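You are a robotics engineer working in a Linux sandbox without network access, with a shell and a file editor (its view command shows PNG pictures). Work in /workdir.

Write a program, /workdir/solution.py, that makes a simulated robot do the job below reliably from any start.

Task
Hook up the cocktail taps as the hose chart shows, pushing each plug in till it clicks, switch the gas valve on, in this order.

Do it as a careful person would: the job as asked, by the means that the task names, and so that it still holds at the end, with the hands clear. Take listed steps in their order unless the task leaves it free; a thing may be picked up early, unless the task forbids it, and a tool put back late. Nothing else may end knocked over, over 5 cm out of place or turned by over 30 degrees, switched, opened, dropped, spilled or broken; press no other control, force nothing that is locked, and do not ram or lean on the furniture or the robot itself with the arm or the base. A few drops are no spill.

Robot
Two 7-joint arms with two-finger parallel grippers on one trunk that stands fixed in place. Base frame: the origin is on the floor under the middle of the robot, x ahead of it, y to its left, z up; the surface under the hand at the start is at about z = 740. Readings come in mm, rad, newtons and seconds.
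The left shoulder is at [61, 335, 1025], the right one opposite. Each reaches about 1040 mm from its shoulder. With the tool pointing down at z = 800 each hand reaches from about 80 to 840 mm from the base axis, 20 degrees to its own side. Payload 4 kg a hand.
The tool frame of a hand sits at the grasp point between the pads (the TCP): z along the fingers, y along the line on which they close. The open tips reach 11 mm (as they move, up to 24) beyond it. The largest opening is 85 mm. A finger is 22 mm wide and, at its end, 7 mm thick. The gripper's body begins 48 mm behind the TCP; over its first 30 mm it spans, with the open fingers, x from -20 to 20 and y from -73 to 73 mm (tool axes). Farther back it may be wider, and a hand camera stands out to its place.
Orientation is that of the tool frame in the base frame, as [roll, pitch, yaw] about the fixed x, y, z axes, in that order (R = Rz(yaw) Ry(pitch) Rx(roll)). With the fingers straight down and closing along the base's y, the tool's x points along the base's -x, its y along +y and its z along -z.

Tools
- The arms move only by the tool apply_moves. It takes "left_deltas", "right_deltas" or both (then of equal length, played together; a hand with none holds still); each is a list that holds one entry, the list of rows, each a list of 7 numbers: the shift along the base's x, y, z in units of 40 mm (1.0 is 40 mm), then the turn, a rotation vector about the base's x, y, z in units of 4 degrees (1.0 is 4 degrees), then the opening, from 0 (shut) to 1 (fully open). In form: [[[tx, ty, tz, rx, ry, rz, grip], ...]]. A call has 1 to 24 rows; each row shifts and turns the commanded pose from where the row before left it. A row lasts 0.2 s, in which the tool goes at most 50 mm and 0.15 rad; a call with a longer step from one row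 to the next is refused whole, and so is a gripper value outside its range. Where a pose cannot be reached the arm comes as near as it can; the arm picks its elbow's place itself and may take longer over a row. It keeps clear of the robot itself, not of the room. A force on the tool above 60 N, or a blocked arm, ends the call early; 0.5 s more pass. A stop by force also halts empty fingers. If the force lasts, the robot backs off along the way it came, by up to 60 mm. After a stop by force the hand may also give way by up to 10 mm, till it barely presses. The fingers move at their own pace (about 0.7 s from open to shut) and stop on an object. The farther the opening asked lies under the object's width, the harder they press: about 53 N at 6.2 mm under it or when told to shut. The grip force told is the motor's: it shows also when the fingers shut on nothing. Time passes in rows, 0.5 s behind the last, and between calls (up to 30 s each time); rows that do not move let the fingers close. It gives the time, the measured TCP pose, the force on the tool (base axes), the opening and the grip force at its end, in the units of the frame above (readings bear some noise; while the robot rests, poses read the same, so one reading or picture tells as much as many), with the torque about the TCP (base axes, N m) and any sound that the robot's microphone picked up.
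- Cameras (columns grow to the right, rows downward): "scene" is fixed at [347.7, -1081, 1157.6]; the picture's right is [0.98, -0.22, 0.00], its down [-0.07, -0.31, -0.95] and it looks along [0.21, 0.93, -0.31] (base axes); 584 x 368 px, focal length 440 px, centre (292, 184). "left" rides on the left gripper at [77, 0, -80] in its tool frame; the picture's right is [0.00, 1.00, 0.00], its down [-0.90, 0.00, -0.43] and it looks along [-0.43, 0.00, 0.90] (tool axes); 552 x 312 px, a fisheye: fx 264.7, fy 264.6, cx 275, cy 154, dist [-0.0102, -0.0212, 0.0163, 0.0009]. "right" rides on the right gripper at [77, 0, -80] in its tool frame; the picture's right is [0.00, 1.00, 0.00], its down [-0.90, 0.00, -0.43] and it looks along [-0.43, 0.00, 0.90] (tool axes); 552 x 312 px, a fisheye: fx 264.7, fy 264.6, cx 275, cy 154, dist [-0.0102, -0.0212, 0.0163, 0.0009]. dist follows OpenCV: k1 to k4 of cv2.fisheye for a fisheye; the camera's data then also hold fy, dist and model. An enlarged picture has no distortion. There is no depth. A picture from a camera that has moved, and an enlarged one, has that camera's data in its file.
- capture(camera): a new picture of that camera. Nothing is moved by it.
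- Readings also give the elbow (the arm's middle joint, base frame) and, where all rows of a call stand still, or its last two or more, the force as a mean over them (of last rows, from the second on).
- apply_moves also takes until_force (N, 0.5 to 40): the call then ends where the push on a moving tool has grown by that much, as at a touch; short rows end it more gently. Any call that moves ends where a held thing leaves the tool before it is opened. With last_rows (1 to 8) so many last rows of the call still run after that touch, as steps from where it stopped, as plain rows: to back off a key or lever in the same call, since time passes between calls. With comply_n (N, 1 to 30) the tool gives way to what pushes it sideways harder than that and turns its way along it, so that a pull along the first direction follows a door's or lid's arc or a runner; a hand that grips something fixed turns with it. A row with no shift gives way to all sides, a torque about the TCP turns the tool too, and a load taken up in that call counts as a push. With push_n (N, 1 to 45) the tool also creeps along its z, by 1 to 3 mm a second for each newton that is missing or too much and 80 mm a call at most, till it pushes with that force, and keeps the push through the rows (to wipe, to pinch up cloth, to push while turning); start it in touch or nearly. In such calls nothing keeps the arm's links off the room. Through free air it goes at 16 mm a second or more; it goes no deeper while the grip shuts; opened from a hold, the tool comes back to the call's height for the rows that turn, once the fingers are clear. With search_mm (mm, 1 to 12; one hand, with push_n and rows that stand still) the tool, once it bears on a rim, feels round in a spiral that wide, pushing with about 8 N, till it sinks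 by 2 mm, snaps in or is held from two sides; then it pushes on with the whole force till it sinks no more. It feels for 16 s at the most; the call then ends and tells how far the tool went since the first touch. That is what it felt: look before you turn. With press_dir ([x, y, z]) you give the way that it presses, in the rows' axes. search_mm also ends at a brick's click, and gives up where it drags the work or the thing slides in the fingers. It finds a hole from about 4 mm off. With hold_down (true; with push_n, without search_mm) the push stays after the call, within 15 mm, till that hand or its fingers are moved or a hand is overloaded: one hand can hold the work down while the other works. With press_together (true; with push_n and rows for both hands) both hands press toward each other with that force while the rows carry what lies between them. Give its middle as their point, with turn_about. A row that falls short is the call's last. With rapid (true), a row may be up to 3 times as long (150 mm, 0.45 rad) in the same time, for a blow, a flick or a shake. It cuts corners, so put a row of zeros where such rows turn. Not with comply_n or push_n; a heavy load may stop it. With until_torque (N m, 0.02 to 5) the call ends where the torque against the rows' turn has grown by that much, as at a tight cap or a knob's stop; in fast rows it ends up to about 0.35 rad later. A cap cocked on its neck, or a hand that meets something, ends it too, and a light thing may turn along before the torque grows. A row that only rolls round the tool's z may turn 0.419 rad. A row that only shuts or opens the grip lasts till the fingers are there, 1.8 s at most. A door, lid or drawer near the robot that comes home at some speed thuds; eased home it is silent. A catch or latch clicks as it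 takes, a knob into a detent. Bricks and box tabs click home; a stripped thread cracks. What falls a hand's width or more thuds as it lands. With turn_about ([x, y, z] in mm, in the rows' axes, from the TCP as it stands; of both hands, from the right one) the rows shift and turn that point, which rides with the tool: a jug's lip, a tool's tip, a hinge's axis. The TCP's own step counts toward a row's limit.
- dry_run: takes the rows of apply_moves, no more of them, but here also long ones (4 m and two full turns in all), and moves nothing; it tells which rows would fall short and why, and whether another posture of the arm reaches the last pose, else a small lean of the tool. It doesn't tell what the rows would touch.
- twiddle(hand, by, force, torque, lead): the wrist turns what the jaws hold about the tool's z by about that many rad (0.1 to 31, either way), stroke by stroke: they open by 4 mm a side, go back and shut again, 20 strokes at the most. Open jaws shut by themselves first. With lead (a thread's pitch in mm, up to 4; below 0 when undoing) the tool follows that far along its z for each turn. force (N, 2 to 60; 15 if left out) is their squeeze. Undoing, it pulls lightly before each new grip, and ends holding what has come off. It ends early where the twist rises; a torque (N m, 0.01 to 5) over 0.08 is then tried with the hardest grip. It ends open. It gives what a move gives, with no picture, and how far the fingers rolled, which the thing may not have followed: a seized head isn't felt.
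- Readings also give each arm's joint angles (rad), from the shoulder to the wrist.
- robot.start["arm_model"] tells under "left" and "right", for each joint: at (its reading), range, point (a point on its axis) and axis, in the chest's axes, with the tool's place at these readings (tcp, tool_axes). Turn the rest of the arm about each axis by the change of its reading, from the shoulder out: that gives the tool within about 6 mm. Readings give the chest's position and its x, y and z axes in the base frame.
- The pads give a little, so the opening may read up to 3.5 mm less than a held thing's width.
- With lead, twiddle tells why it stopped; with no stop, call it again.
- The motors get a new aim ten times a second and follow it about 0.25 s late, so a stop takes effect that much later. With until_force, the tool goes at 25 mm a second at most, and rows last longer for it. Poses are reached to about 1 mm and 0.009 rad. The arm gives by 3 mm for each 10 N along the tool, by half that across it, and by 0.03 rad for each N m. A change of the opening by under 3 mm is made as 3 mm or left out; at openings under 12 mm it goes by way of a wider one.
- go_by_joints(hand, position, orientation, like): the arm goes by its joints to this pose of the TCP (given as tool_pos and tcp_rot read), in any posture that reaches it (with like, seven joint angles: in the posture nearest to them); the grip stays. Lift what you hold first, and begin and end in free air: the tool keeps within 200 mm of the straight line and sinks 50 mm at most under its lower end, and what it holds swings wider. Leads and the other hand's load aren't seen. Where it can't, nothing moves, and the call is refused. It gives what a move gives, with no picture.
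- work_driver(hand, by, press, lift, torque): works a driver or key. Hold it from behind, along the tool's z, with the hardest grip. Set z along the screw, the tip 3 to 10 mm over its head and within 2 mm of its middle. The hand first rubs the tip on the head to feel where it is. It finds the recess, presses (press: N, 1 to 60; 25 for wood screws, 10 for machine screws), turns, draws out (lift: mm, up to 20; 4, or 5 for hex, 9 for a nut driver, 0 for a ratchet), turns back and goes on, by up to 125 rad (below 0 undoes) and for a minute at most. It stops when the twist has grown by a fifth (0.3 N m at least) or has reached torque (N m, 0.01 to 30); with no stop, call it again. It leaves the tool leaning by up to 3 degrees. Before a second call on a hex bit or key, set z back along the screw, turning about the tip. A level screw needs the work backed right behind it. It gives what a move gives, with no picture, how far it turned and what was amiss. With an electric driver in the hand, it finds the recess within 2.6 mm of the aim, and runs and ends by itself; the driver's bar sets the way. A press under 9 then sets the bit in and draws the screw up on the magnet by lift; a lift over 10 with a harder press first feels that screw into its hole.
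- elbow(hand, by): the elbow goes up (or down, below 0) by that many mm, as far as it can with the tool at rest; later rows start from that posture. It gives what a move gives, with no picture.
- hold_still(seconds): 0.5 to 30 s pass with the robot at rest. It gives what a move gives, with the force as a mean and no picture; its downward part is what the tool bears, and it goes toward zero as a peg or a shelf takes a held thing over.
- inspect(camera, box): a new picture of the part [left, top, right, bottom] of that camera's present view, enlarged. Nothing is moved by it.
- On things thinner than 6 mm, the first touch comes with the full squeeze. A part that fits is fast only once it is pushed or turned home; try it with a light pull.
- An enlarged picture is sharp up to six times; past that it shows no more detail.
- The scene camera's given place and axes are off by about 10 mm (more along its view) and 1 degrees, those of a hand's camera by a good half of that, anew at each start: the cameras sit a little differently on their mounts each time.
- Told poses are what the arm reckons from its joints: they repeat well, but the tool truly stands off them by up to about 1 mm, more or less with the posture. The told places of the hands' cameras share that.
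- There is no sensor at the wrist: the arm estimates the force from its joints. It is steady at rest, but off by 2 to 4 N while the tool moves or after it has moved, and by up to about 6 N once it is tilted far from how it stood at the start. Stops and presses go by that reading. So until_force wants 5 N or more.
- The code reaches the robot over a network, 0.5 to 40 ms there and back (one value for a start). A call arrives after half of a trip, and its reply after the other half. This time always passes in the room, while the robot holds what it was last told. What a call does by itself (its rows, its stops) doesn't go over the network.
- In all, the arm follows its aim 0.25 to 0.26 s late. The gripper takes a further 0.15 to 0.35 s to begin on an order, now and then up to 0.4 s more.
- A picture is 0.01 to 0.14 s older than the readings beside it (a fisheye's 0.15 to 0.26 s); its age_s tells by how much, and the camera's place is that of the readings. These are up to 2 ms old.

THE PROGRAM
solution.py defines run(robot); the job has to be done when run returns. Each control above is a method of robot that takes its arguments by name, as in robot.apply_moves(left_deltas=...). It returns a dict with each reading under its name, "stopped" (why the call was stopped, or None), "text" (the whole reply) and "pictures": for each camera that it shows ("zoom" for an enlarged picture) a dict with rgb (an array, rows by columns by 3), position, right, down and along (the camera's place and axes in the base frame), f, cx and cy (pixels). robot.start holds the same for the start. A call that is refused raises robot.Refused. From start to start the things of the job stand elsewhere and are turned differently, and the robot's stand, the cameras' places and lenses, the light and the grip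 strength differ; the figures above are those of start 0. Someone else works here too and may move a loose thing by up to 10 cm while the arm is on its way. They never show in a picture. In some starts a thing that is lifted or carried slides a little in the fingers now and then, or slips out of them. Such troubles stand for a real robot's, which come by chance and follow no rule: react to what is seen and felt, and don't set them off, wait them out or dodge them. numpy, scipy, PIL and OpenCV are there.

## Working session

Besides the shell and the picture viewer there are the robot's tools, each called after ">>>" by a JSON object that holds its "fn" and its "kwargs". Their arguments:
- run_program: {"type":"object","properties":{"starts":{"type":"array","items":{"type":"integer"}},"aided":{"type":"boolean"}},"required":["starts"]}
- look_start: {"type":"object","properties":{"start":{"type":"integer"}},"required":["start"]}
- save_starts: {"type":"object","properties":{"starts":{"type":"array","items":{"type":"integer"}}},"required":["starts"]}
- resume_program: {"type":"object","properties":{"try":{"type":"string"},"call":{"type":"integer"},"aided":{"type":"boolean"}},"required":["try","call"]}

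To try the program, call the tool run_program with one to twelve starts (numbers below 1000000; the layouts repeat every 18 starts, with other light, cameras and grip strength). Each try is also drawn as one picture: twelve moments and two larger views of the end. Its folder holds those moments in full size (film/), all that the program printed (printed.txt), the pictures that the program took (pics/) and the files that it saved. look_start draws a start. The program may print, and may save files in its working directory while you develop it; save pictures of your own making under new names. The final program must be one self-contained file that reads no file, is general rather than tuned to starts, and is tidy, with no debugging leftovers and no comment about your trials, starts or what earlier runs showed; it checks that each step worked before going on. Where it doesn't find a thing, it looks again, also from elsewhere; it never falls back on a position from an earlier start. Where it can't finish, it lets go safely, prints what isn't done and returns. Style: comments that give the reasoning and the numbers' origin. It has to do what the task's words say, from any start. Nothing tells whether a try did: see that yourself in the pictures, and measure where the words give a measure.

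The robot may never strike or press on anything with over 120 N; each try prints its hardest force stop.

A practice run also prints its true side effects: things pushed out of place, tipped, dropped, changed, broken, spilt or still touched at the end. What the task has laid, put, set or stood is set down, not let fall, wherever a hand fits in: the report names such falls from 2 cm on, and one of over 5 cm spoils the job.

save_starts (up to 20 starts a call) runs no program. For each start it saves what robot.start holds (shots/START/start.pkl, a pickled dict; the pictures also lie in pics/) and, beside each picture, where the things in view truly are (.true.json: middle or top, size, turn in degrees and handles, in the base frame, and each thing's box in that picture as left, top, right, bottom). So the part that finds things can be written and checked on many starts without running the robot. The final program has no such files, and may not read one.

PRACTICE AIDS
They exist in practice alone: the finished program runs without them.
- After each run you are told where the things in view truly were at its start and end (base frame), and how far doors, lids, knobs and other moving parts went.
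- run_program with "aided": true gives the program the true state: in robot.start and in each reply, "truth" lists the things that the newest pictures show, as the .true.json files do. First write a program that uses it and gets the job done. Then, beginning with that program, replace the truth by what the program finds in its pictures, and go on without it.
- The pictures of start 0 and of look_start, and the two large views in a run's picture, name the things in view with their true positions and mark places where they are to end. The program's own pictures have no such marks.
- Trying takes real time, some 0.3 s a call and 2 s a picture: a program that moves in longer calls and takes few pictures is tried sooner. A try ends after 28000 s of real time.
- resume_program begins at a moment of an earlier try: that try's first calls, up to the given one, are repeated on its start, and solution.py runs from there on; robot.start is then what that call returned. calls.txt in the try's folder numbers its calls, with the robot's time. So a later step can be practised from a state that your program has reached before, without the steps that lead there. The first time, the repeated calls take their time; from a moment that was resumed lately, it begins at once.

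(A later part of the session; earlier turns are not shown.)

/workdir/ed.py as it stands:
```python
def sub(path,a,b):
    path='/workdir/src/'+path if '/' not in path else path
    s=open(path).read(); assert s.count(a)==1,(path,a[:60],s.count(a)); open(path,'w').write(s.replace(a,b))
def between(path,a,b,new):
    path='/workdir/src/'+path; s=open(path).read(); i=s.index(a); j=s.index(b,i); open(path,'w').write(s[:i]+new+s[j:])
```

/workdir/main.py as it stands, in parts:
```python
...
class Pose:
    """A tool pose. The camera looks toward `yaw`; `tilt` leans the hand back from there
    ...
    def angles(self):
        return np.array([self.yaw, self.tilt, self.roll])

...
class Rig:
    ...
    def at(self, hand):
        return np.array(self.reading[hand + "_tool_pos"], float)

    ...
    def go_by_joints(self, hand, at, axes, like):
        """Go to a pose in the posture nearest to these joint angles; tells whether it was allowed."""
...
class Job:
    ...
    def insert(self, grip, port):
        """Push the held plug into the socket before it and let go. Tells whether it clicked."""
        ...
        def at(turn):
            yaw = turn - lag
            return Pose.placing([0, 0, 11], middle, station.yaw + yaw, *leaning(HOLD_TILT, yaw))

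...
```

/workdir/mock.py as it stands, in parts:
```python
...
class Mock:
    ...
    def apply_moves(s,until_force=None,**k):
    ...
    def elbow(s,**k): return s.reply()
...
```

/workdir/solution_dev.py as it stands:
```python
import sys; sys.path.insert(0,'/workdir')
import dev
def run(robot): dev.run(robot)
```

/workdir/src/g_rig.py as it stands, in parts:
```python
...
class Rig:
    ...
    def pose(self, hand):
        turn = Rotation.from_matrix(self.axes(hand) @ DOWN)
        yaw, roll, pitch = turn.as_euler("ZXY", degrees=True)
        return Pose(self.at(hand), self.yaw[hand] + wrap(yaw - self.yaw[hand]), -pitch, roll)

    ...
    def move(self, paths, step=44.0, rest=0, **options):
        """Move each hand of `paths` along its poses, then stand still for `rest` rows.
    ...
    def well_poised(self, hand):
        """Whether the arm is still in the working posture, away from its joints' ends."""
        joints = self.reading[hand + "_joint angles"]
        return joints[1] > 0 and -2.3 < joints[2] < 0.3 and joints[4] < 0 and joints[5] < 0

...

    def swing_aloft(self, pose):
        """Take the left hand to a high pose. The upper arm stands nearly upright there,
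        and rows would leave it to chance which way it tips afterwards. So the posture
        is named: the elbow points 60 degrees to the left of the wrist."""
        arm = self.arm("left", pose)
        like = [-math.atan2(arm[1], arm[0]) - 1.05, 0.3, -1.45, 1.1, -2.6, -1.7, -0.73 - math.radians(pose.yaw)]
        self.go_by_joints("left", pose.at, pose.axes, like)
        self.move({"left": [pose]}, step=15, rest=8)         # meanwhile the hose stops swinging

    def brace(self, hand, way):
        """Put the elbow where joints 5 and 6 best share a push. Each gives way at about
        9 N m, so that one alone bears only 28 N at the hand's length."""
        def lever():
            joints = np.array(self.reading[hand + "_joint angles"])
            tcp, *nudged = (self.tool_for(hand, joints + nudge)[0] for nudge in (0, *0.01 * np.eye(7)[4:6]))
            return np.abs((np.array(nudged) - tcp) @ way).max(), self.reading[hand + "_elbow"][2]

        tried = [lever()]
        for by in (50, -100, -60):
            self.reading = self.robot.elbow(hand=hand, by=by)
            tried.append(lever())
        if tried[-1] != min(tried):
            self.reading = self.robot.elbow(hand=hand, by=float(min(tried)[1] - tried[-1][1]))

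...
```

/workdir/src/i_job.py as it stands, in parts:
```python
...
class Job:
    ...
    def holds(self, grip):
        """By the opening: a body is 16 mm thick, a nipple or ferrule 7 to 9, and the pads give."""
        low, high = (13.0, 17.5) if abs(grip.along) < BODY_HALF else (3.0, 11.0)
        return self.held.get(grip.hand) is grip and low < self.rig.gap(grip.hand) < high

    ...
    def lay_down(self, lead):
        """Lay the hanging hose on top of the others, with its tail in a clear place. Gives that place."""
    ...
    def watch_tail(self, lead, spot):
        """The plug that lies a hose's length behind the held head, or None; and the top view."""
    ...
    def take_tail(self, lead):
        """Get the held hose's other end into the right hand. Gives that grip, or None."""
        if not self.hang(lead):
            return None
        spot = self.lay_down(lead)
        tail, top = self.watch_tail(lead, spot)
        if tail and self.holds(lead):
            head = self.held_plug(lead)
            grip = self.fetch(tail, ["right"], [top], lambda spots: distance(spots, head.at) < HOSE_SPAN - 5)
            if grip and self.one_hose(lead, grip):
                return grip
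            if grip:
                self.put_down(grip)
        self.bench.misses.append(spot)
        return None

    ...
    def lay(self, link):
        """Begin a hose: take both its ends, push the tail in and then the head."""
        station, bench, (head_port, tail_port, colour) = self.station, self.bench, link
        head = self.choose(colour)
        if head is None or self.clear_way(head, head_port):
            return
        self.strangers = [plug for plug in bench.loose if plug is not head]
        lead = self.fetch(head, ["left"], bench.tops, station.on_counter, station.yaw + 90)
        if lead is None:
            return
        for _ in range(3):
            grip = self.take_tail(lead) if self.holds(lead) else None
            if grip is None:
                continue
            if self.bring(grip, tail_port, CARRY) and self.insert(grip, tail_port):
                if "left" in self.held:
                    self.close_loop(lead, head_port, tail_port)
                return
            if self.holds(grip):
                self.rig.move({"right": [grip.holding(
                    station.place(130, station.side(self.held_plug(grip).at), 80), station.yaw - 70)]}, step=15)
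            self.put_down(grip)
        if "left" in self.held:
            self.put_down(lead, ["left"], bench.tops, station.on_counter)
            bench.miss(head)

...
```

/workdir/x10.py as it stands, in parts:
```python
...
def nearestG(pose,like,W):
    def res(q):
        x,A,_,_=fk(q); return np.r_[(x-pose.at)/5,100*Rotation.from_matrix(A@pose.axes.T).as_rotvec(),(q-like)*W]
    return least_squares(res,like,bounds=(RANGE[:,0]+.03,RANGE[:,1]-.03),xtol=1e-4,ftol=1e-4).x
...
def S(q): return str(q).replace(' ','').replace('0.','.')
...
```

>>> {"fn": "resume_program", "kwargs": {"try": "021_start14", "call": 41}}

```text
start 14: the program ran to its end; ended at 103 s after 6 calls; force stops 0; side effects: dr plug4a is still touched; picture: runs/023_start14/film.png
truly, at the start (base frame, mm): red hose middle [439.0, -95.0, 744.0]; red plug middle [374.0, 175.0, 748.0], turned 13.0 degrees; red plug middle [503.0, -365.0, 748.0], turned 12.0 degrees; red hose middle [397.0, -249.0, 746.0]; red plug middle [296.0, 3.0, 754.0], turned 34.0 degrees; red plug middle [428.0, -522.0, 748.0], turned -178.0 degrees; white hose middle [467.0, -15.0, 744.0]; white plug middle [415.0, 258.0, 748.0], turned 11.0 degrees; white plug middle [519.0, -287.0, 748.0], turned -8.0 degrees; white hose middle [358.0, -188.0, 744.0]; white plug middle [353.0, 90.0, 748.0], turned 1.0 degrees; white plug middle [361.0, -465.0, 748.0], turned -169.0 degrees; white hose middle [304.0, -85.0, 744.0]; white plug middle [312.0, 192.0, 748.0], turned -2.0 degrees; white plug middle [296.0, -363.0, 748.0], turned -19.0 degrees; gas valve middle [606.0, 190.0, 876.0], turned to 0.0 degrees (shut 0.0, open 90.0)
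truly, at the end (base frame, mm): red hose middle [439.0, -95.0, 744.0]; red plug middle [374.0, 175.0, 748.0], turned 13.0 degrees; red plug middle [503.0, -365.0, 748.0], turned 13.0 degrees; red hose middle [370.0, -247.0, 747.0]; red plug middle [309.0, 24.0, 747.0], turned 14.0 degrees; red plug middle [410.0, -521.0, 748.0], turned -169.0 degrees; white hose middle [467.0, -15.0, 744.0]; white plug middle [415.0, 258.0, 748.0], turned 11.0 degrees; white plug middle [519.0, -287.0, 748.0], turned 11.0 degrees; white hose middle [361.0, -187.0, 744.0]; white plug middle [354.0, 91.0, 748.0], turned 5.0 degrees; white plug middle [361.0, -465.0, 748.0], turned -179.0 degrees; white hose middle [375.0, 70.0, 1107.0]; white plug middle [420.0, 164.0, 1325.0], turned -31.0 degrees; white plug middle [376.0, 51.0, 831.0], turned -143.0 degrees; gas valve middle [606.0, 190.0, 876.0], turned to 0.0 degrees (shut 0.0, open 90.0)
truly, parts that move: gas valve turns from 0 (shut) to 90 (open) degrees: 0 at the start, 0 to 0 on the way, 0 at the end
{'left_tool_pos': [412.2, 186.1, 1340.8], 'left_joint angles': [0.276, 0.065, -0.503, 0.948, -2.662, -1.855, -2.175], 'left_elbow': [85.1, 329.0, 1444.8], 'right_tool_pos': [347.2, -429.6, 1110.2], 'right_joint angles': [-1.503, 0.579, -1.909, 1.649, -2.597, -1.686, -0.396], 'right_elbow': [62.1, -555.9, 1379.9], "right joints allow a turn about the tool's z of": [3.316, -3.84]}
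same refused it found no way there; nothing moved
share 0.75 refused it found no way there; nothing moved
share 0.5 ok [0.126, -0.042, -0.391, 1.044, -3.035, -1.656, -1.529] 101.1
rest refused it found no way there; nothing moved
right away refused it found no way there; nothing moved
```

```bash
cd /workdir && cat > x18.py <<'E'
from x10 import *
import pickle
R=sum([pickle.load(open(f'runs/022_start{s}/out.pkl','rb')) for s in (14,1,2,7)],[])
D=[]
for o in R:
    q=nearestG(o['over'],np.array(o['like']),1); D.append((np.linalg.norm(o['q']-o['like']),np.linalg.norm(q-o['like']),o['dt'],o['q'][1],o['q'][4],o['ok0']))
D=np.array(D); print(np.percentile(D,[0,10,50,90,100],axis=0).round(2))
for i in [0,22,44,66]+list(np.argsort(D[:,1]-D[:,0])[:8]):
    o=R[i]; print(i,o['over'].at.round(),o['over'].angles.round(),S(o['q0'].round(1).tolist()),S(np.round(o['like'],1).tolist()),S(o['q'].round(1).tolist()),D[i,:3].round(1))
E
./py x18.py
```

```text
[[ 0.24  0.24  1.6   0.08 -2.95  1.  ]
 [ 0.33  0.33  1.91  0.15 -2.93  1.  ]
 [ 0.66  0.59  3.1   0.25 -2.49  1.  ]
 [ 0.9   0.88  4.6   0.35 -2.2   1.  ]
 [ 1.03  1.    6.5   0.42 -2.06  1.  ]]
0 [ 408.  139. 1340.] [ 26.   8. -27.] [-.0,.1,-.8,.9,-2.6,-1.9,-2.2] [-.7,.3,-1.4,1.1,-2.6,-1.7,-1.2] [-.9,.2,-1.7,1.0,-2.9,-1.7,-1.2] [0.5 0.4 3.7]
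22 [ 408.  139. 1340.] [ 26.   8. -27.] [-.1,.1,-.9,1.0,-2.6,-1.9,-2.2] [-.7,.3,-1.4,1.1,-2.6,-1.7,-1.2] [-.9,.2,-1.7,1.0,-2.9,-1.7,-1.2] [0.5 0.4 3.7]
44 [ 408.  139. 1340.] [ 26.   8. -27.] [-.1,.1,-.9,1.0,-2.6,-1.9,-2.2] [-.7,.3,-1.4,1.1,-2.6,-1.7,-1.2] [-.9,.2,-1.7,1.0,-2.9,-1.7,-1.2] [0.5 0.4 3.7]
66 [ 408.  139. 1340.] [ 26.   8. -27.] [-.0,.1,-.9,1.0,-2.6,-1.9,-2.2] [-.7,.3,-1.4,1.1,-2.6,-1.7,-1.2] [-.9,.2,-1.7,1.0,-2.9,-1.7,-1.2] [0.5 0.4 3.7]
49 [ 412.  231. 1340.] [ 74.   8. -27.] [-1.8,.3,-1.8,1.0,-2.7,-1.7,-1.4] [-.6,.3,-1.4,1.1,-2.6,-1.7,-2.0] [-1.3,.2,-2.1,1.1,-2.7,-1.7,-1.9] [1.  0.7 2.1]
38 [ 412.  225. 1340.] [ 82.   8. -27.] [-.0,.1,-.8,.9,-2.6,-1.9,-2.2] [-.5,.3,-1.4,1.1,-2.6,-1.7,-2.2] [-1.1,.1,-1.8,1.0,-2.7,-1.8,-2.0] [0.8 0.6 3.4]
28 [ 413.  184. 1340.] [ 54.   8. -27.] [-.2,-.1,-.5,1.1,-2.9,-1.7,-1.8] [-.6,.3,-1.4,1.1,-2.6,-1.7,-1.7] [-1.2,.2,-2.0,1.1,-2.8,-1.7,-1.6] [0.8 0.6 4.3]
1 [ 412.  228. 1340.] [ 68.   8. -27.] [-1.9,.2,-1.6,1.0,-3.0,-1.7,-1.2] [-.6,.3,-1.4,1.1,-2.6,-1.7,-1.9] [-1.2,.2,-2.1,1.1,-2.6,-1.7,-1.8] [0.9 0.8 2.4]
7 [ 412.  225. 1340.] [ 86.   8. -27.] [-1.5,.3,-1.2,.8,-2.8,-1.7,-1.1] [-.4,.3,-1.4,1.1,-2.6,-1.7,-2.2] [-1.0,.1,-1.7,1.0,-2.7,-1.8,-2.1] [0.7 0.5 3.3]
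77 [ 412.  206. 1340.] [ 60.   8. -27.] [-.3,-.1,-.5,1.1,-2.9,-1.7,-1.8] [-.6,.3,-1.4,1.1,-2.6,-1.7,-1.8] [-1.2,.2,-2.0,1.1,-2.7,-1.7,-1.7] [0.8 0.7 4.5]
40 [ 412.  213. 1340.] [ 59.   8. -27.] [-.0,-.0,-.6,1.0,-2.8,-1.8,-2.0] [-.7,.3,-1.4,1.1,-2.6,-1.7,-1.8] [-1.2,.2,-2.1,1.1,-2.7,-1.7,-1.7] [0.8 0.7 4.5]
3 [ 412.  169. 1340.] [ 64.   8. -27.] [-.0,-.0,-.6,1.0,-2.8,-1.8,-2.0] [-.4,.3,-1.4,1.1,-2.6,-1.7,-1.8] [-.9,.1,-1.7,1.0,-2.7,-1.7,-1.8] [0.6 0.5 3.7]
```

```bash
cd /workdir && cat > solution.py <<'E'
import sys; sys.path.insert(0,'/workdir')
from main import *
def run(robot):
    s=robot.start
    def go(tag,p,like):
        try:
            k=dict(like=list(map(float,like))) if like is not None else {}
            r=robot.go_by_joints(hand='left',position=p.at.tolist(),orientation=Rotation.from_matrix(p.axes).as_euler('xyz').tolist(),**k); print(tag,'ok',np.round(r['left_joint angles'],2).tolist(),r['time_s']); return True
        except robot.Refused as e: print(tag,'refused'); return False
    over=Pose(np.array([406.3,138,1340.7]),26,8,-27); like=[-0.7,0.3,-1.45,1.1,-2.6,-1.7,-1.18]
    here=Pose(np.array(s['left_tool_pos']),90,8,-27); q0=np.array(s['left_joint angles'])
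    for by in (-15,-15,-15):
        r=robot.elbow(hand='left',by=by); print('elbow',np.round(r['left_joint angles'],2).tolist(),r['left_elbow'],r['time_s'])
        if go('same',over,like): break
    for k in range(3):
        go('back',here,q0); go('again',over,like)
    go('back',here,q0)
    robot.apply_moves(left_deltas=[[[0,0,0,0,0,0,.4]]*4])
    go('empty',over,like)
E
```

```text
(no output)
```

>>> {"fn": "resume_program", "kwargs": {"try": "021_start14", "call": 41}}

```text
start 14: the program ran to its end; ended at 110 s after 11 calls; force stops 0; side effects: dr plug4b on the floor; dr plug4a is still touched; picture: runs/024_start14/film.png
truly, at the start (base frame, mm): red hose middle [439.0, -95.0, 744.0]; red plug middle [374.0, 175.0, 748.0], turned 13.0 degrees; red plug middle [503.0, -365.0, 748.0], turned 12.0 degrees; red hose middle [397.0, -249.0, 746.0]; red plug middle [296.0, 3.0, 754.0], turned 34.0 degrees; red plug middle [428.0, -522.0, 748.0], turned -178.0 degrees; white hose middle [467.0, -15.0, 744.0]; white plug middle [415.0, 258.0, 748.0], turned 11.0 degrees; white plug middle [519.0, -287.0, 748.0], turned -8.0 degrees; white hose middle [358.0, -188.0, 744.0]; white plug middle [353.0, 90.0, 748.0], turned 1.0 degrees; white plug middle [361.0, -465.0, 748.0], turned -169.0 degrees; white hose middle [304.0, -85.0, 744.0]; white plug middle [312.0, 192.0, 748.0], turned -2.0 degrees; white plug middle [296.0, -363.0, 748.0], turned -19.0 degrees; gas valve middle [606.0, 190.0, 876.0], turned to 0.0 degrees (shut 0.0, open 90.0)
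truly, at the end (base frame, mm): red hose middle [436.0, -96.0, 744.0]; red plug middle [369.0, 173.0, 748.0], turned 11.0 degrees; red plug middle [503.0, -365.0, 748.0], turned 14.0 degrees; red hose middle [363.0, -244.0, 747.0]; red plug middle [260.0, 10.0, 747.0], turned 33.0 degrees; red plug middle [410.0, -516.0, 748.0], turned -168.0 degrees; white hose middle [468.0, -14.0, 744.0]; white plug middle [415.0, 258.0, 748.0], turned 10.0 degrees; white plug middle [519.0, -287.0, 748.0], turned -169.0 degrees; white hose middle [361.0, -187.0, 744.0]; white plug middle [352.0, 91.0, 748.0], turned 5.0 degrees; white plug middle [361.0, -465.0, 748.0], turned -179.0 degrees; white hose middle [340.0, -122.0, 17.0]; white plug middle [166.0, 7.0, 92.0], turned 6.0 degrees; white plug middle [425.0, -373.0, 8.0], turned -159.0 degrees; gas valve middle [606.0, 190.0, 876.0], turned to 0.0 degrees (shut 0.0, open 90.0)
truly, parts that move: gas valve turns from 0 (shut) to 90 (open) degrees: 0 at the start, 0 to 0 on the way, 0 at the end
elbow [-0.3, 0.24, -1.5, 0.94, -2.32, -1.99, -2.38] [147.1, 368.2, 1435.1] 101.1
same ok [-0.89, 0.24, -1.73, 0.99, -2.92, -1.69, -1.19] 105.4
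back refused
again ok [-0.88, 0.24, -1.73, 0.99, -2.92, -1.69, -1.19] 106.2
back refused
again ok [-0.87, 0.26, -1.76, 0.99, -2.88, -1.69, -1.22] 107.0
back refused
again ok [-0.86, 0.27, -1.77, 0.99, -2.86, -1.7, -1.23] 107.7
back refused
empty ok [-0.85, 0.28, -1.79, 0.99, -2.84, -1.7, -1.25] 110.2
```

```bash
cd /workdir && cat > e1.py <<'E'
from ed import *
between('g_rig.py','    def swing_aloft(self, pose):','    def brace(','''    def swing_aloft(self, pose):
        """Take the left hand to a high pose. The upper arm stands nearly upright there,
        and rows would leave it to chance which way it tips afterwards. So the posture
        is named: the elbow points 60 degrees to the left of the wrist. If no way there
        is found, the elbow is first let down a little from its dead centre."""
        arm = self.arm("left", pose)
        like = [-math.atan2(arm[1], arm[0]) - 1.05, 0.3, -1.45, 1.1, -2.6, -1.7, -0.73 - math.radians(pose.yaw)]
        for _ in range(3):
            if self.go_by_joints("left", pose.at, pose.axes, like):
                break
            self.reading = self.robot.elbow(hand="left", by=-15)
        self.move({"left": [pose]}, step=15, rest=8)         # meanwhile the hose stops swinging

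''')
sub('i_job.py','''        spot = self.lay_down(lead)
        tail, top = self.watch_tail(lead, spot)
        if tail and self.holds(lead):''','''        spot = self.lay_down(lead)
        tail, top = self.watch_tail(lead, spot)
        if tail and self.holds(lead) and self.rig.well_poised("left"):''')
sub('i_job.py','''            grip = self.take_tail(lead) if self.holds(lead) else None
            if grip is None:
                continue
''','''            if not (self.holds(lead) and self.rig.well_poised("left")):
                break
            grip = self.take_tail(lead)
            if grip is None:
                continue
''')
E
cat ed.py; python3 e1.py; ./build.sh; grep -n "def brace" -B3 src/g_rig.py | head; grep -h "lay_down" runs/021*/log.txt | cut -c1-140
cat > x19.py <<'E'
from x16 import *
if __name__=='__main__':
    with mp.Pool(2) as p: R=p.map(case,range(200))
    ok=lambda j:j[1] > 0 and -2.3 < j[2] < 0.3 and j[4] < 0 and j[5] < 0
    for tag in ('grip','laid','along','port'):
        Q=np.array([[l for l in r['log'] if l[0]==tag][-1][1] for r in R if any(l[0]==tag for l in r['log'])]); print(tag,sum(not ok(q) for q in Q),Q.min(0),Q.max(0))
E
./py x19.py
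```

```text
def sub(path,a,b):
    path='/workdir/src/'+path if '/' not in path else path
    s=open(path).read(); assert s.count(a)==1,(path,a[:60],s.count(a)); open(path,'w').write(s.replace(a,b))
def between(path,a,b,new):
    path='/workdir/src/'+path; s=open(path).read(); i=s.index(a); j=s.index(b,i); open(path,'w').write(s[:i]+new+s[j:])
240-            self.reading = self.robot.elbow(hand="left", by=-15)
241-        self.move({"left": [pose]}, step=15, rest=8)         # meanwhile the hose stops swinging
242-
243:    def brace(self, hand, way):
  119 c45  lay_down -> v16 (122.0,-120.8,7.9) (100.7,410.1,99.6) [-1.2,0.8,-1.0,1.8,-2.2,-1.0,-1.6]
  112 c45  lay_down -> v16 (255.0,-31.0,8.0) (149.9,491.1,100.3) [1.8,-0.8,2.1,1.7,-2.2,-1.0,-1.4]
  265 c104  lay_down -> v24 (231.0,-95.0,8.0) (149.7,430.3,100.5) [-1.3,0.8,-1.1,1.8,-2.2,-1.0,-1.6]
  121 c45  lay_down -> v16 (106.4,-193.1,8.1) (101.0,341.1,101.1) [-0.8,0.6,-0.3,1.8,-2.8,-0.8,-1.2]
  127 c48  lay_down -> v17 (162.2,-70.1,8.0) (99.0,459.6,100.0) [-1.3,0.8,-1.0,1.8,-2.2,-1.0,-1.6]
grip 0 [-0.5  0.6 -0.7  0.8 -2.8 -1.4 -3.1] [ 1.   1.2  0.2  2.4 -1.9 -0.1 -1.8]
laid 0 [-1.4  0.5 -1.3  1.2 -3.1 -1.3 -1.9] [-0.4  1.1  0.1  1.9 -2.  -0.7 -1.1]
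along 0 [-1.7  0.1 -1.6  0.6 -3.  -1.8 -3. ] [ 0.8  1.1  0.   2.2 -2.3 -0.9 -1. ]
port 0 [-0.9  0.6 -1.4  0.6 -2.7 -1.4 -1.5] [ 0.7  1.5 -0.4  2.  -1.8 -0.5 -0.5]
```

```bash
cd /workdir && ./py mock.py "range(18)" 0 1 2>&1 | tail -4 | cut -c1-200; cp solution_dev.py solution.py
```

```text
All hoses are in and the gas is on.
16 ok 622 near 418
All hoses are in and the gas is on.
17 ok 598 near 418
```

>>> {"fn": "run_program", "kwargs": {"starts": [20,24,31,32], "aided": true}}

```text
start 20: the program ran to its end; ended at 883 s after 440 calls; force stops 0; side effects: none; picture: runs/025_start20/film.png
truly, at the start (base frame, mm): red hose middle [677.0, -210.0, 744.0]; red plug middle [687.0, 67.0, 748.0], turned -3.0 degrees; red plug middle [667.0, -488.0, 748.0], turned -3.0 degrees; red hose middle [539.0, -112.0, 746.0]; red plug middle [527.0, 163.0, 748.0], turned -171.0 degrees; red plug middle [507.0, -385.0, 748.0], turned -22.0 degrees; white hose middle [617.0, -84.0, 744.0]; white plug middle [631.0, 193.0, 748.0], turned -3.0 degrees; white plug middle [603.0, -361.0, 748.0], turned -25.0 degrees; white hose middle [537.0, -297.0, 744.0]; white plug middle [475.0, -27.0, 748.0], turned -91.0 degrees; white plug middle [594.0, -568.0, 748.0], turned 8.0 degrees; white hose middle [485.0, -190.0, 744.0]; white plug middle [482.0, 87.0, 748.0], turned 6.0 degrees; white plug middle [469.0, -467.0, 748.0], turned 177.0 degrees; gas valve middle [756.0, 190.0, 876.0], turned to 0.0 degrees (shut 0.0, open 90.0)
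truly, at the end (base frame, mm): red hose middle [568.0, 138.0, 768.0]; red plug middle [707.0, 220.0, 795.0], turned -119.0 degrees; red plug middle [707.0, 50.0, 795.0], turned 89.0 degrees; red hose middle [579.0, 23.0, 768.0]; red plug middle [707.0, 160.0, 795.0], turned 81.0 degrees; red plug middle [707.0, -120.0, 795.0], turned 96.0 degrees; white hose middle [578.0, -149.0, 767.0]; white plug middle [707.0, -10.0, 795.0], turned -46.0 degrees; white plug middle [707.0, -290.0, 795.0], turned 98.0 degrees; white hose middle [566.0, -394.0, 769.0]; white plug middle [708.0, -350.0, 795.0], turned -91.0 degrees; white plug middle [708.0, -460.0, 795.0], turned 109.0 degrees; white hose middle [589.0, -351.0, 768.0]; white plug middle [707.0, -180.0, 795.0], turned -89.0 degrees; white plug middle [708.0, -519.0, 795.0], turned -97.0 degrees; gas valve middle [756.0, 190.0, 876.0], turned to 90.0 degrees (shut 0.0, open 90.0)
truly, parts that move: gas valve turns from 0 (shut) to 90 (open) degrees: 0 at the start, 0 to 90 on the way, 90 at the end
All hoses are in and the gas is on.
seated [0, 1, 2, 3, 4, 5, 6, 7, 8, 9] real 2757

start 24: the program ran to its end; ended at 868 s after 419 calls; force stops 0; side effects: none; picture: runs/025_start24/film.png
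truly, at the start (base frame, mm): red hose middle [446.0, 168.0, 744.0]; red plug middle [394.0, 441.0, 748.0], turned 11.0 degrees; red plug middle [497.0, -105.0, 748.0], turned 10.0 degrees; red hose middle [416.0, -61.0, 744.0]; red plug middle [382.0, 213.0, 748.0], turned -163.0 degrees; red plug middle [424.0, -339.0, 748.0], turned 1.0 degrees; white hose middle [527.0, 10.0, 744.0]; white plug middle [532.0, 287.0, 748.0], turned -1.0 degrees; white plug middle [521.0, -268.0, 748.0], turned -15.0 degrees; white hose middle [348.0, -143.0, 744.0]; white plug middle [350.0, 134.0, 748.0], turned -1.0 degrees; white plug middle [346.0, -421.0, 748.0], turned -21.0 degrees; white hose middle [319.0, 46.0, 744.0]; white plug middle [343.0, 323.0, 748.0], turned -5.0 degrees; white plug middle [294.0, -230.0, 748.0], turned -26.0 degrees; gas valve middle [606.0, 340.0, 876.0], turned to 0.0 degrees (shut 0.0, open 90.0)
truly, at the end (base frame, mm): red hose middle [417.0, 289.0, 768.0]; red plug middle [557.0, 370.0, 795.0], turned -91.0 degrees; red plug middle [557.0, 200.0, 795.0], turned -89.0 degrees; red hose middle [428.0, 172.0, 768.0]; red plug middle [557.0, 310.0, 795.0], turned -88.0 degrees; red plug middle [557.0, 30.0, 795.0], turned 95.0 degrees; white hose middle [428.0, 1.0, 767.0]; white plug middle [557.0, 140.0, 795.0], turned -86.0 degrees; white plug middle [557.0, -140.0, 795.0], turned 141.0 degrees; white hose middle [441.0, -202.0, 767.0]; white plug middle [557.0, -30.0, 795.0], turned -83.0 degrees; white plug middle [558.0, -370.0, 795.0], turned 91.0 degrees; white hose middle [415.0, -252.0, 769.0]; white plug middle [557.0, -200.0, 795.0], turned 92.0 degrees; white plug middle [557.0, -310.0, 795.0], turned 90.0 degrees;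 gas valve middle [606.0, 340.0, 876.0], turned to 90.0 degrees (shut 0.0, open 90.0)
truly, parts that move: gas valve turns from 0 (shut) to 90 (open) degrees: 0 at the start, 0 to 90 on the way, 90 at the end
All hoses are in and the gas is on.
seated [0, 1, 2, 3, 4, 5, 6, 7, 8, 9] real 2744

start 31: the program ran to its end; ended at 874 s after 422 calls; force stops 0; side effects: none; picture: runs/025_start31/film.png
truly, at the start (base frame, mm): red hose middle [587.0, 75.0, 744.0]; red plug middle [556.0, 349.0, 748.0], turned 4.0 degrees; red plug middle [657.0, -193.0, 748.0], turned -156.0 degrees; red hose middle [494.0, -97.0, 744.0]; red plug middle [483.0, 181.0, 748.0], turned 2.0 degrees; red plug middle [503.0, -374.0, 748.0], turned -178.0 degrees; white hose middle [534.0, 0.0, 744.0]; white plug middle [510.0, 275.0, 748.0], turned -2.0 degrees; white plug middle [613.0, -264.0, 748.0], turned -156.0 degrees; white hose middle [551.0, -178.0, 746.0]; white plug middle [649.0, 77.0, 748.0], turned -56.0 degrees; white plug middle [513.0, -450.0, 748.0], turned 175.0 degrees; white hose middle [418.0, -157.0, 744.0]; white plug middle [404.0, 121.0, 748.0], turned 3.0 degrees; white plug middle [430.0, -434.0, 748.0], turned -18.0 degrees; gas valve middle [706.0, 290.0, 876.0], turned to 0.0 degrees (shut 0.0, open 90.0)
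truly, at the end (base frame, mm): red hose middle [518.0, 239.0, 768.0]; red plug middle [657.0, 320.0, 795.0], turned 91.0 degrees; red plug middle [657.0, 150.0, 795.0], turned 90.0 degrees; red hose middle [528.0, 121.0, 768.0]; red plug middle [657.0, 260.0, 795.0], turned -88.0 degrees; red plug middle [657.0, -20.0, 795.0], turned 92.0 degrees; white hose middle [514.0, -301.0, 770.0]; white plug middle [657.0, -250.0, 795.0], turned -93.0 degrees; white plug middle [657.0, -360.0, 795.0], turned -95.0 degrees; white hose middle [527.0, -49.0, 768.0]; white plug middle [657.0, 90.0, 795.0], turned -89.0 degrees; white plug middle [657.0, -190.0, 795.0], turned -92.0 degrees; white hose middle [539.0, -250.0, 768.0]; white plug middle [657.0, -80.0, 795.0], turned -88.0 degrees; white plug middle [658.0, -420.0, 795.0], turned -94.0 degrees; gas valve middle [706.0, 290.0, 876.0], turned to 90.0 degrees (shut 0.0, open 90.0)
truly, parts that move: gas valve turns from 0 (shut) to 90 (open) degrees: 0 at the start, 0 to 90 on the way, 90 at the end
All hoses are in and the gas is on.
seated [0, 1, 2, 3, 4, 5, 6, 7, 8, 9] real 2802

start 32: the program ran to its end; ended at 1225 s after 548 calls; force stops 0; side effects: none; picture: runs/025_start32/film.png
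truly, at the start (base frame, mm): red hose middle [439.0, -95.0, 744.0]; red plug middle [374.0, 175.0, 748.0], turned 13.0 degrees; red plug middle [503.0, -365.0, 748.0], turned 12.0 degrees; red hose middle [397.0, -249.0, 746.0]; red plug middle [296.0, 3.0, 754.0], turned 34.0 degrees; red plug middle [428.0, -522.0, 748.0], turned -178.0 degrees; white hose middle [467.0, -15.0, 744.0]; white plug middle [415.0, 258.0, 748.0], turned 11.0 degrees; white plug middle [519.0, -287.0, 748.0], turned -8.0 degrees; white hose middle [358.0, -188.0, 744.0]; white plug middle [353.0, 90.0, 748.0], turned 1.0 degrees; white plug middle [361.0, -465.0, 748.0], turned -169.0 degrees; white hose middle [304.0, -85.0, 744.0]; white plug middle [312.0, 192.0, 748.0], turned -2.0 degrees; white plug middle [296.0, -363.0, 748.0], turned -19.0 degrees; gas valve middle [606.0, 190.0, 876.0], turned to 0.0 degrees (shut 0.0, open 90.0)
truly, at the end (base frame, mm): red hose middle [428.0, 22.0, 768.0]; red plug middle [557.0, 160.0, 795.0], turned -87.0 degrees; red plug middle [557.0, -120.0, 795.0], turned 95.0 degrees; red hose middle [417.0, 129.0, 772.0]; red plug middle [557.0, 220.0, 795.0], turned -89.0 degrees; red plug middle [557.0, 50.0, 795.0], turned -87.0 degrees; white hose middle [428.0, -148.0, 767.0]; white plug middle [557.0, -10.0, 795.0], turned -87.0 degrees; white plug middle [557.0, -290.0, 795.0], turned -116.0 degrees; white hose middle [440.0, -351.0, 767.0]; white plug middle [557.0, -180.0, 795.0], turned -86.0 degrees; white plug middle [557.0, -520.0, 795.0], turned -100.0 degrees; white hose middle [416.0, -396.0, 768.0]; white plug middle [557.0, -350.0, 795.0], turned 89.0 degrees; white plug middle [557.0, -460.0, 795.0], turned 92.0 degrees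; gas valve middle [606.0, 190.0, 876.0], turned to 90.0 degrees (shut 0.0, open 90.0)
truly, parts that move: gas valve turns from 0 (shut) to 90 (open) degrees: 0 at the start, 0 to 90 on the way, 90 at the end
All hoses are in and the gas is on.
seated [0, 1, 2, 3, 4, 5, 6, 7, 8, 9] real 4109
```

```bash
cd /workdir && for s in 20 32; do echo "== $s"; python3 lg.py 025_start$s | cut -c1-1100; done
```

```text
== 20
33 poise R | 48 calibrate
48 hook_up (5 9 white)
53 survey v14 <r 212,-571 y-106> <r 53,-674 y-91> <r 192,-31 y97> <r 33,-127 y88> <w 117,-547 y-93> <w 251,-653 y-94> <w 237,-108 y95> <w 89,-1 y87> <w 244,-221 y102> <w 126,-755 y-81> | 61 rake L <r 33,-127 y89> | 74 clear_way True | 74 poise L
86 survey v19 <r 212,-571 y-106> <r 52,-674 y-93> <r 192,-31 y97> <r 99,-131 y93> <w 116,-547 y-93> <w 95,-3 y78> <w 236,-108 y95> <w 243,-222 y103> <w 250,-654 y-94> <w 125,-754 y-86> | 101 cl [L firm r0 c2] T 16.0 | 131 H | 138 sw y90 r-33 [0.3,0.3,-0.9,0.8,-2.3,-1.9,-2.4] | 147 lay_down v21 239,-110 | 150 wt v22 <w 223,-108 y-87> | 161 cl [R a30 o18 tow r0 c43] T 7.9 | 170 put_down <w 149,-91 y-87> | 179 cl [R firm r0 c2] T 15.7 | 205 Pr12 | 226 Pl22
228 hook_up (7 8 white)
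231 survey v30 <r 52,-673 y-93> <r 212,-571 y-106> <r 192,-31 y96> <r 99,-131 y92> <w 116,-547 y-93> <w 266,-224 y108> <w 96,-3 y78> <w 123,-752 y-80> | 247 cl [L firm r0 c2] T 16.0 | 281 H | 289 sw y90 r-33 [0.4,0.3,-0.9,0.7,-2.2,-1.9,-2.4] | 297 lay_down v32 239,-126 | 300 wt v33 <w 233,-126 y-89> | 311 cl [R firm r0 c2] T 16.0 | 336 Pr21 | 353 put_down <w 230,-270 y80 s0.69>
357 survey v39 <r 214,-569 y-102> <r 52,-673 y-93> <r 193,-29 y96> <r 98,-131 y93> <w 117,-546 y-94> <w 233,-267 y74> <w 95,-3 y78> | 357 finish 7 8 white | 372 cl [R firm r0 c2] T 15.1 | 390 Pr20
392 hook_up (3 6 white)
395 survey v45 <r 213,-570 y-103> <r 194,-29 y94> <r 100,-131 y91> <r 50,-676 y-97> <w 96,-3 y79> <w 117,-546 y-94> | 413 cl [R a-30 o20 tow r0 c34] T 9.2 | 425 put_down <r 149,-30 y93> | 425 clear_way True | 425 ! L hand OOR the arm would meet the other arm | 430 SHORT travel L (223.5,-51.8,370.1) want (223.0,-80.0,370.0) [-0.2, 0.7, -1.3, 1.1, -2.5, -1.8, -0.9] R (151.3,-116.0,179.8) want (223.0,-620.0,370.0) [0.3, 1.1, -1.1, 0.9, -2.3, -1.4, 0.5] | 430 poise L | 433 poise R
441 survey v50 <r 213,-569 y-104> <r 52,-568 y-81> <r 150,-30 y99> <r 193,-28 y96> <w 96,-3 y80> <w 117,-546 y-94> | 455 cl [L firm r0 c2] T 16.0 | 482 H | 490 sw y90 r-33 [0.2,0.3,-1.1,0.8,-2.2,-1.9,-2.4] | 498 lay_down v52 239,-102 | 502 wt v53 <w 224,-102 y-87> | 513 cl [R firm r0 c2] T 16.0 | 552 Pl20
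554 hook_up (1 4 red)
557 survey v60 <r 213,-569 y-103> <r 62,-567 y-70> <r 192,-29 y94> <r 153,-30 y95> | 570 cl [L firm r0 c2] T 16.0 | 581 put_down <r 150,90> | 581 clear_way True
585 survey v66 <r 213,-570 y-104> <r 150,90> <r 193,-28 y94> | 598 cl [L firm r0 c2] T 16.0 | 629 H | 638 sw y90 r-33 [0.3,0.3,-0.9,0.8,-2.3,-1.9,-2.3] | 646 lay_down v68 207,-94 | 650 wt v69 <r 176,-91 y-85> | 660 descend 2.1 (177.6,-82.0,26.3) | 661 cl [R a-6 o23 firm r0 c21] T 16.0 | 683 Pr15 | 703 Pl26
705 hook_up (0 2 red)
708 survey v78 <r 150,90> | 721 cl [L firm r0 c2] T 16.0 | 754 H | 766 sw y90 r-42 [0.3,0.4,-0.9,0.8,-2.1,-1.7,-2.4] | 774 lay_down v80 143,-134 | 778 wt v81 <r 148,-137> | 790 cl [R firm r0 c2] T 14.8 | 803 sight_held v83 mid [-2.1 -0.3 17.5] tilt 16.2 gap 14.8 sock [ 0. 0. -0.5] | 811 Pr18 | 832 Pl16 | 857 check v94 () True | 879 turn_valve
== 32
32 poise R | 47 calibrate
47 hook_up (5 9 white)
52 survey v14 <r 272,-192 y126> <r 195,-19 y104> <r 142,-708 y-88> <r 68,-552 y-77> <w 258,-2 y89> <w 153,64 y102> <w 216,-104 y92> <w 273,-549 y-91> <w 52,-474 y-79> <w 209,-652 y-89> | 68 cl [L firm r0 c1] T 15.9 | 98 H | 102 REFUSED go_by_joints it found no way there; nothing moved | 112 sw y26 r-27 [-0.9,0.3,-1.7,1.0,-2.9,-1.7,-1.2] | 120 lay_down v16 (255.0,-29.8,7.9) (148.8,492.0,100.9) [-1.3,0.8,-1.0,1.7,-2.2,-1.0,-1.4] | 124 wt v17 <w 264,-29 y-103> | 136 cl [R a2 o23 firm r0 c10] T 15.9 | 154 sight_held v19 mid [ 6.4 -0.3 9. ] tilt -1.2 gap 15.9 sock [-0. 0.2 0.2] | 154 insert 9 False | 164 put_down <w 130,-710 y-71> | 204 H | 209 REFUSED go_by_joints it found no way there; nothing moved | 217 sw y26 r-27 [-0.8,0.3,-1.7,1.0,-2.9,-1.7,-1.2] | 226 lay_down v20 (255.0,-37.8,7.9) (148.5,483.4,101.1) [-1.3,0.8,-1.0,1.7,-2.2,-1.0,-1.4] | 229 wt v21 <w 274,-34 y-104> | 241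 cl [R a2 o23 firm r0 c10] T 15.9 | 259 sight_held v23 mid [ 4.9 -0.3 9.6] tilt -1.8 gap 15.9 sock [0. 0. 0.2] | 259 insert 9 False | 269 put_down <w 129,-711 y-71> | 310 H | 315 REFUSED go_by_joints it found no w
393 survey v33 <r 264,-169 y104> <r 66,-561 y-79> <r 161,-708 y-83> <w 176,-327 y-80> <w 215,-103 y94> <w 85,198 y66> <w 51,-474 y-80> <w 208,-652 y-93> <w 154,65 y97> | 409 cl [L firm r0 c1] T 15.9 | 439 H | 448 sw y42 r-27 [-0.6,0.2,-1.6,1.0,-2.7,-1.7,-1.6] | 456 lay_down v35 (231.0,-85.8,7.9) (149.8,441.0,100.1) [-1.2,0.8,-1.0,1.8,-2.2,-1.0,-1.6] | 459 wt v36 <w 218,-89 y-98> | 471 cl [R firm r0 c14] T 15.9 | 497 Pr19 | 519 Pl28
521 hook_up (7 8 white)
524 survey v43 <r 274,-168 y110> <r 178,-706> <r 66,-561 y-80> <w 176,-328 y-81> <w 85,198 y67> <w 52,-474 y-80> <w 153,65 y99> | 540 cl [L firm r0 c1] T 14.9 | 569 H | 579 sw y48 r-27 [-0.4,0.2,-1.4,1.0,-2.7,-1.7,-1.7] | 587 lay_down v45 (223.0,-101.8,7.9) (147.7,426.2,99.8) [-1.2,0.7,-0.9,1.8,-2.2,-1.0,-1.6] | 591 wt v46 <w 210,-103 y-96> | 603 cl [R firm r0 c2] T 14.9 | 629 Pr21 | 641 sight_held v49 mid [-1. -0.6 12.6] tilt -8.5 gap 14.9 sock [ 0. -0.2 0.8] | 641 insert 7 False | 667 put_down <w 89,-255 y77>
671 survey v54 <r 275,-168 y110> <r 180,-24 y98> <r 66,-561 y-80> <r 177,-707> <w 152,62 y101> <w 87,-250 y63> <w 52,-476 y-80> | 671 finish 7 8 white | 687 descend 3.2 (92.0,-254.8,27.7) | 688 cl [R a-6 o23 tow r0 c33] T 14.9 | 696 put_down <w 124,-224 y62 s0.64> | 706 cl [R firm r0 c1] T 15.7 | 724 Pr24
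728 hook_up (3 6 white)
731 survey v61 <r 261,-166 y103> <r 161,-704 y-83> <r 180,-26 y99> <r 66,-561 y-78> <w 153,64 y98> <w 51,-473 y-82> | 746 cl [L firm r0 c1] T 14.9 | 764 put_down <r 249,91> | 764 clear_way True
768 survey v66 <r 248,90 y91> <r 180,-25 y98> <r 202,-455 y-83> <r 66,-561 y-78> <w 153,64 y103> <w 51,-474 y-81> | 784 cl [L firm r0 c1] T 15.9 | 809 H | 818 sw y90 r-30 [0.3,0.3,-1.1,0.8,-2.2,-2.0,-2.4] | 827 lay_down v68 (111.0,-109.8,7.9) (111.4,423.8,99.5) [-0.7,0.6,-0.3,1.7,-2.8,-0.8,-1.3] | 831 wt v69 <w 113,-110> | 842 cl [R firm r0 c2] T 15.9 | 866 Pr18 | 886 Pl17
889 hook_up (1 4 red)
891 survey v76 <r 249,91 y91> <r 201,-454 y-83> <r 181,-25 y98> <r 65,-561 y-79> | 905 cl [L firm r0 c1] T 15.9 | 916 put_down <r 190,90> | 916 clear_way True
920 survey v81 <r 248,90 y91> <r 189,89> <r 202,-454 y-83> <r 91,-445 y-65> | 934 cl [L firm r0 c1] T 15.9 | 962 H | 972 sw y76 r-27 [-0.1,0.2,-1.2,0.9,-2.4,-1.9,-2.2] | 981 lay_down v83 (175.0,-93.8,7.9) (149.5,438.6,100.0) [-1.1,0.7,-0.7,1.8,-2.4,-0.9,-1.5] | 985 wt v84 <r 155,-95> | 996 cl [R firm r0 c2] T 15.9 | 1019 Pr22 | 1039 Pl20
1042 hook_up (0 2 red)
1045 survey v91 <r 249,91 y91> <r 202,-455 y-83> | 1057 cl [L firm r5 c3] T 15.1 | 1091 H | 1107 sw y90 r-30 [0.4,0.3,-0.9,0.8,-2.2,-2.0,-2.5] | 1116 lay_down v93 (143.0,-133.8,7.9) (143.3,399.2,100.4) [-0.7,0.5,-0.2,1.9,-2.8,-0.7,-1.3] | 1120 wt v94 <r 166,-137 y-94> | 1132 cl [R firm r0 c2] T 15.9 | 1145 sight_held v96 mid [-1.9 -0.1 16.6] tilt 12.6 gap 15.9 sock [-0. 0.2 0.2] | 1154 Pr20 | 1166 sight_held v97 mid [-2.1 0.3 18.1] tilt 1.4 gap 15.1 sock [ 0. -0.2 0.8] | 1175 Pl14 | 1200 check v107 () True | 1221 turn_valve
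```

```bash
cd /workdir && for s in 24 31; do echo "== $s"; python3 lg.py 025_start$s | grep -v "^[0-9]* hook_up" | sed -E 's/<[rw] [-0-9]+,[-0-9]+( y-?[0-9]+)?> ?//g; s/sw y[-0-9]+ r[-0-9]+ \[[^]]*\] \| //g; s/[0-9]+ H \| //g' | cut -c1-420; done; python3 lg.py 025_start32 300 393 | cut -c1-600; cat sh.py | head -20; ./py sh.py 025_start32:16 025_start32:17 025_start32:18 025_start32:19
```

```text
== 24
28 poise L | 43 calibrate
49 survey v14 | 65 cl [L firm r0 c1] T 15.9 | 97 REFUSED go_by_joints it found no way there; nothing moved | 108 116 lay_down v16 (255.0,-140.3,7.9) (148.1,381.5,100.6) [1.6,-1.1,1.7,1.6,-1.9,-1.4,-1.5] | 120 wt v17 | 139 put_down | 139 poise L
151 survey v21 | 167 cl [L firm r0 c1] T 15.9 | 210 218 lay_down v23 (215.0,-244.3,7.9) (147.9,283.8,99.7) [-1.2,0.8,-1.0,1.8,-2.2,-1.0,-1.6] | 221 wt v24 | 232 cl [R firm r0 c6] T 15.9 | 256 Pr11 | 274 Pl18
280 survey v31 | 294 cl [L firm r0 c1] T 14.7 | 334 342 lay_down v33 (215.0,-244.3,7.9) (148.4,283.4,99.4) [-1.3,0.8,-1.1,1.8,-2.1,-1.1,-1.7] | 344 wt v34 | 356 cl [R firm r0 c2] T 14.7 | 379 Pr15 | 401 Pl21
407 survey v41 | 415 rake L | 430 poise L
442 survey v46 | 458 cl [L firm r0 c1] T 15.9 | 495 503 lay_down v48 (215.0,-244.3,7.9) (148.4,284.5,99.7) [-1.2,0.8,-1.0,1.8,-2.2,-1.0,-1.6] | 506 wt v49 | 517 cl [R firm r0 c2] T 15.9 | 540 Pr19 | 561 Pl24
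566 survey v56 | 579 cl [L firm r0 c1] T 15.9 | 624 633 lay_down v58 (215.0,-188.3,7.9) (148.9,339.2,100.4) [-1.3,0.9,-1.1,1.7,-2.2,-1.1,-1.5] | 636 wt v59 | 645 descend 2.1 (210.9,-184.8,26.2) | 647 cl [R firm r0 c2] T 15.9 | 669 Pr20 | 688 Pl13
693 survey v68 | 707 cl [L firm r0 c1] T 15.9 | 750 758 lay_down v70 (247.0,-228.3,7.9) (148.0,295.7,100.8) [-1.2,0.7,-0.9,1.8,-2.3,-0.9,-1.5] | 762 wt v71 | 773 cl [R firm r0 c2] T 14.7 | 796 Pr22 | 818 Pl25 | 843 check v84 () True | 863 turn_valve
== 31
29 poise R | 45 calibrate
50 survey v14 | 58 rake L | 72 clear_way True | 72 poise L
84 survey v19 | 100 cl [L firm r0 c1] T 16.0 | 142 150 lay_down v21 231,-202 | 152 wt v22 | 164 cl [R firm r0 c2] T 15.6 | 190 Pr23 | 201 sight_held v25 mid [-3.2 0.2 17.8] tilt 4.8 gap 14.8 sock [-0. 0.5 0.8] | 210 Pl23
216 survey v29 | 232 cl [L firm r0 c2] T 16.0 | 267 275 lay_down v31 231,-202 | 278 wt v32 | 289 cl [R firm r0 c2] T 15.6 | 313 Pr14 | 325 sight_held v35 mid [-2.8 -0. 12.1] tilt -8.8 gap 15.2 sock [-0. 0.7 0.2] | 325 insert 7 False | 352 put_down 
357 survey v39 | 357 finish 7 8 white | 375 cl [R firm r0 c2] T 14.8 | 392 Pr17
398 survey v45 | 414 cl [L a30 o18 tow r0 c30] T 8.0 | 425 put_down | 434 cl [L firm r0 c2] T 15.2 | 475 483 lay_down v48 231,-202 | 486 wt v49 | 497 cl [R a30 o18 tow r0 c30] T 7.6 | 510 put_down | 519 cl [R firm r5 c4] T 14.8 | 542 Pr18 | 554 sight_held v53 mid [-3.9 0.2 19.6] tilt 1.8 gap 14.8 sock [-0. 0.7 0.2] | 562 Pl16
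568 survey v58 <r 20,-470 y-62 s0.61> | 581 cl [L firm r0 c2] T 16.0 | 627 635 lay_down v60 191,-170 | 639 wt v61 | 650 cl [R firm r0 c2] T 15.6 | 672 Pr17 | 693 Pl17
698 survey v71 <r 20,-469 y-67 s0.55> | 711 cl [L firm r0 c2] T 16.0 | 757 765 lay_down v73 151,-154 | 768 wt v74 | 780 cl [R firm r0 c2] T 14.8 | 794 sight_held v76 mid [-1.5 1. 16.9] tilt 13.3 gap 14.8 sock [ 0. -0.2 0.5] | 803 Pr18 | 824 Pl13 | 849 check v87 () True | 870 turn_valve
310 H | 315 REFUSED go_by_joints it found no way there; nothing moved | 324 sw y26 r-27 [-0.9,0.2,-1.8,1.0,-2.9,-1.7,-1.2] | 332 lay_down v24 (255.0,-29.8,7.9) (148.7,491.5,101.4) [-1.3,0.8,-1.0,1.7,-2.2,-1.0,-1.4] | 336 wt v25 <w 279,-25 y-104> | 348 cl [R a30 o18 tow r0 c30] T 8.1 | 358 put_down <w 209,44 y-105> | 360 ! R hand OOR joint 5, 7 at its end | 361 SHORT descend R (190.7,34.9,132.9) want (195.4,29.5,79.0) [1.0, 1.1, -0.1, 0.6, -3.1, -1.6, -3.1] | 361 descend 109.4 (190.7,34.9,132.9) | 364 cl [R firm r0 c2] False gap 31.3 | 390 put_down <w 90,195 y78>
393 survey v33 <r 264,-169 y104> <r 66,-561 y-79> <r 161,-708 y-83> <w 176,-327 y-80> <w 215,-103 y94> <w 85,198 y66> <w 51,-474 y-80> <w 208,-652 y-93> <w 154,65 y97>
from tl import *
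import sys,re
ims=[]
for spec in sys.argv[1:]:
    run,n=spec.split(':'); f=glob.glob(f'runs/{run}/v{int(n):03d}_*')[0]; v=V(f); im=v.rgb
    if 'sightheld' in f:
        P=[p for p in true_plugs(v.truth) if distance(p['c'],v.tcp)<40]
        for p in P:
            c=(p['c']-v.tcp)@v.tool_axes
            e=min((np.array(e) for t in v.truth if 'hose' in t['name'] for e in t['corners'][:2]),key=lambda e:distance(e,p['c']))
            a=unit(p['c']-e); print(spec,'true mid',((p['c']-2.5*a-v.tcp)@v.tool_axes).round(1),'pitch %.1f'%np.degrees(np.arcsin(a[2])),'tip',(p['c']+28.5*a).round(1))
    ims.append(cv2.resize(im,None,fx=390/im.shape[1],fy=390/im.shape[1],interpolation=cv2.INTER_AREA))
tile(ims,3)
025_start32:19 true mid [ 2.9  0.3 17.8] pitch 5.8 tip [ 554.3 -521.3  797.9]
```

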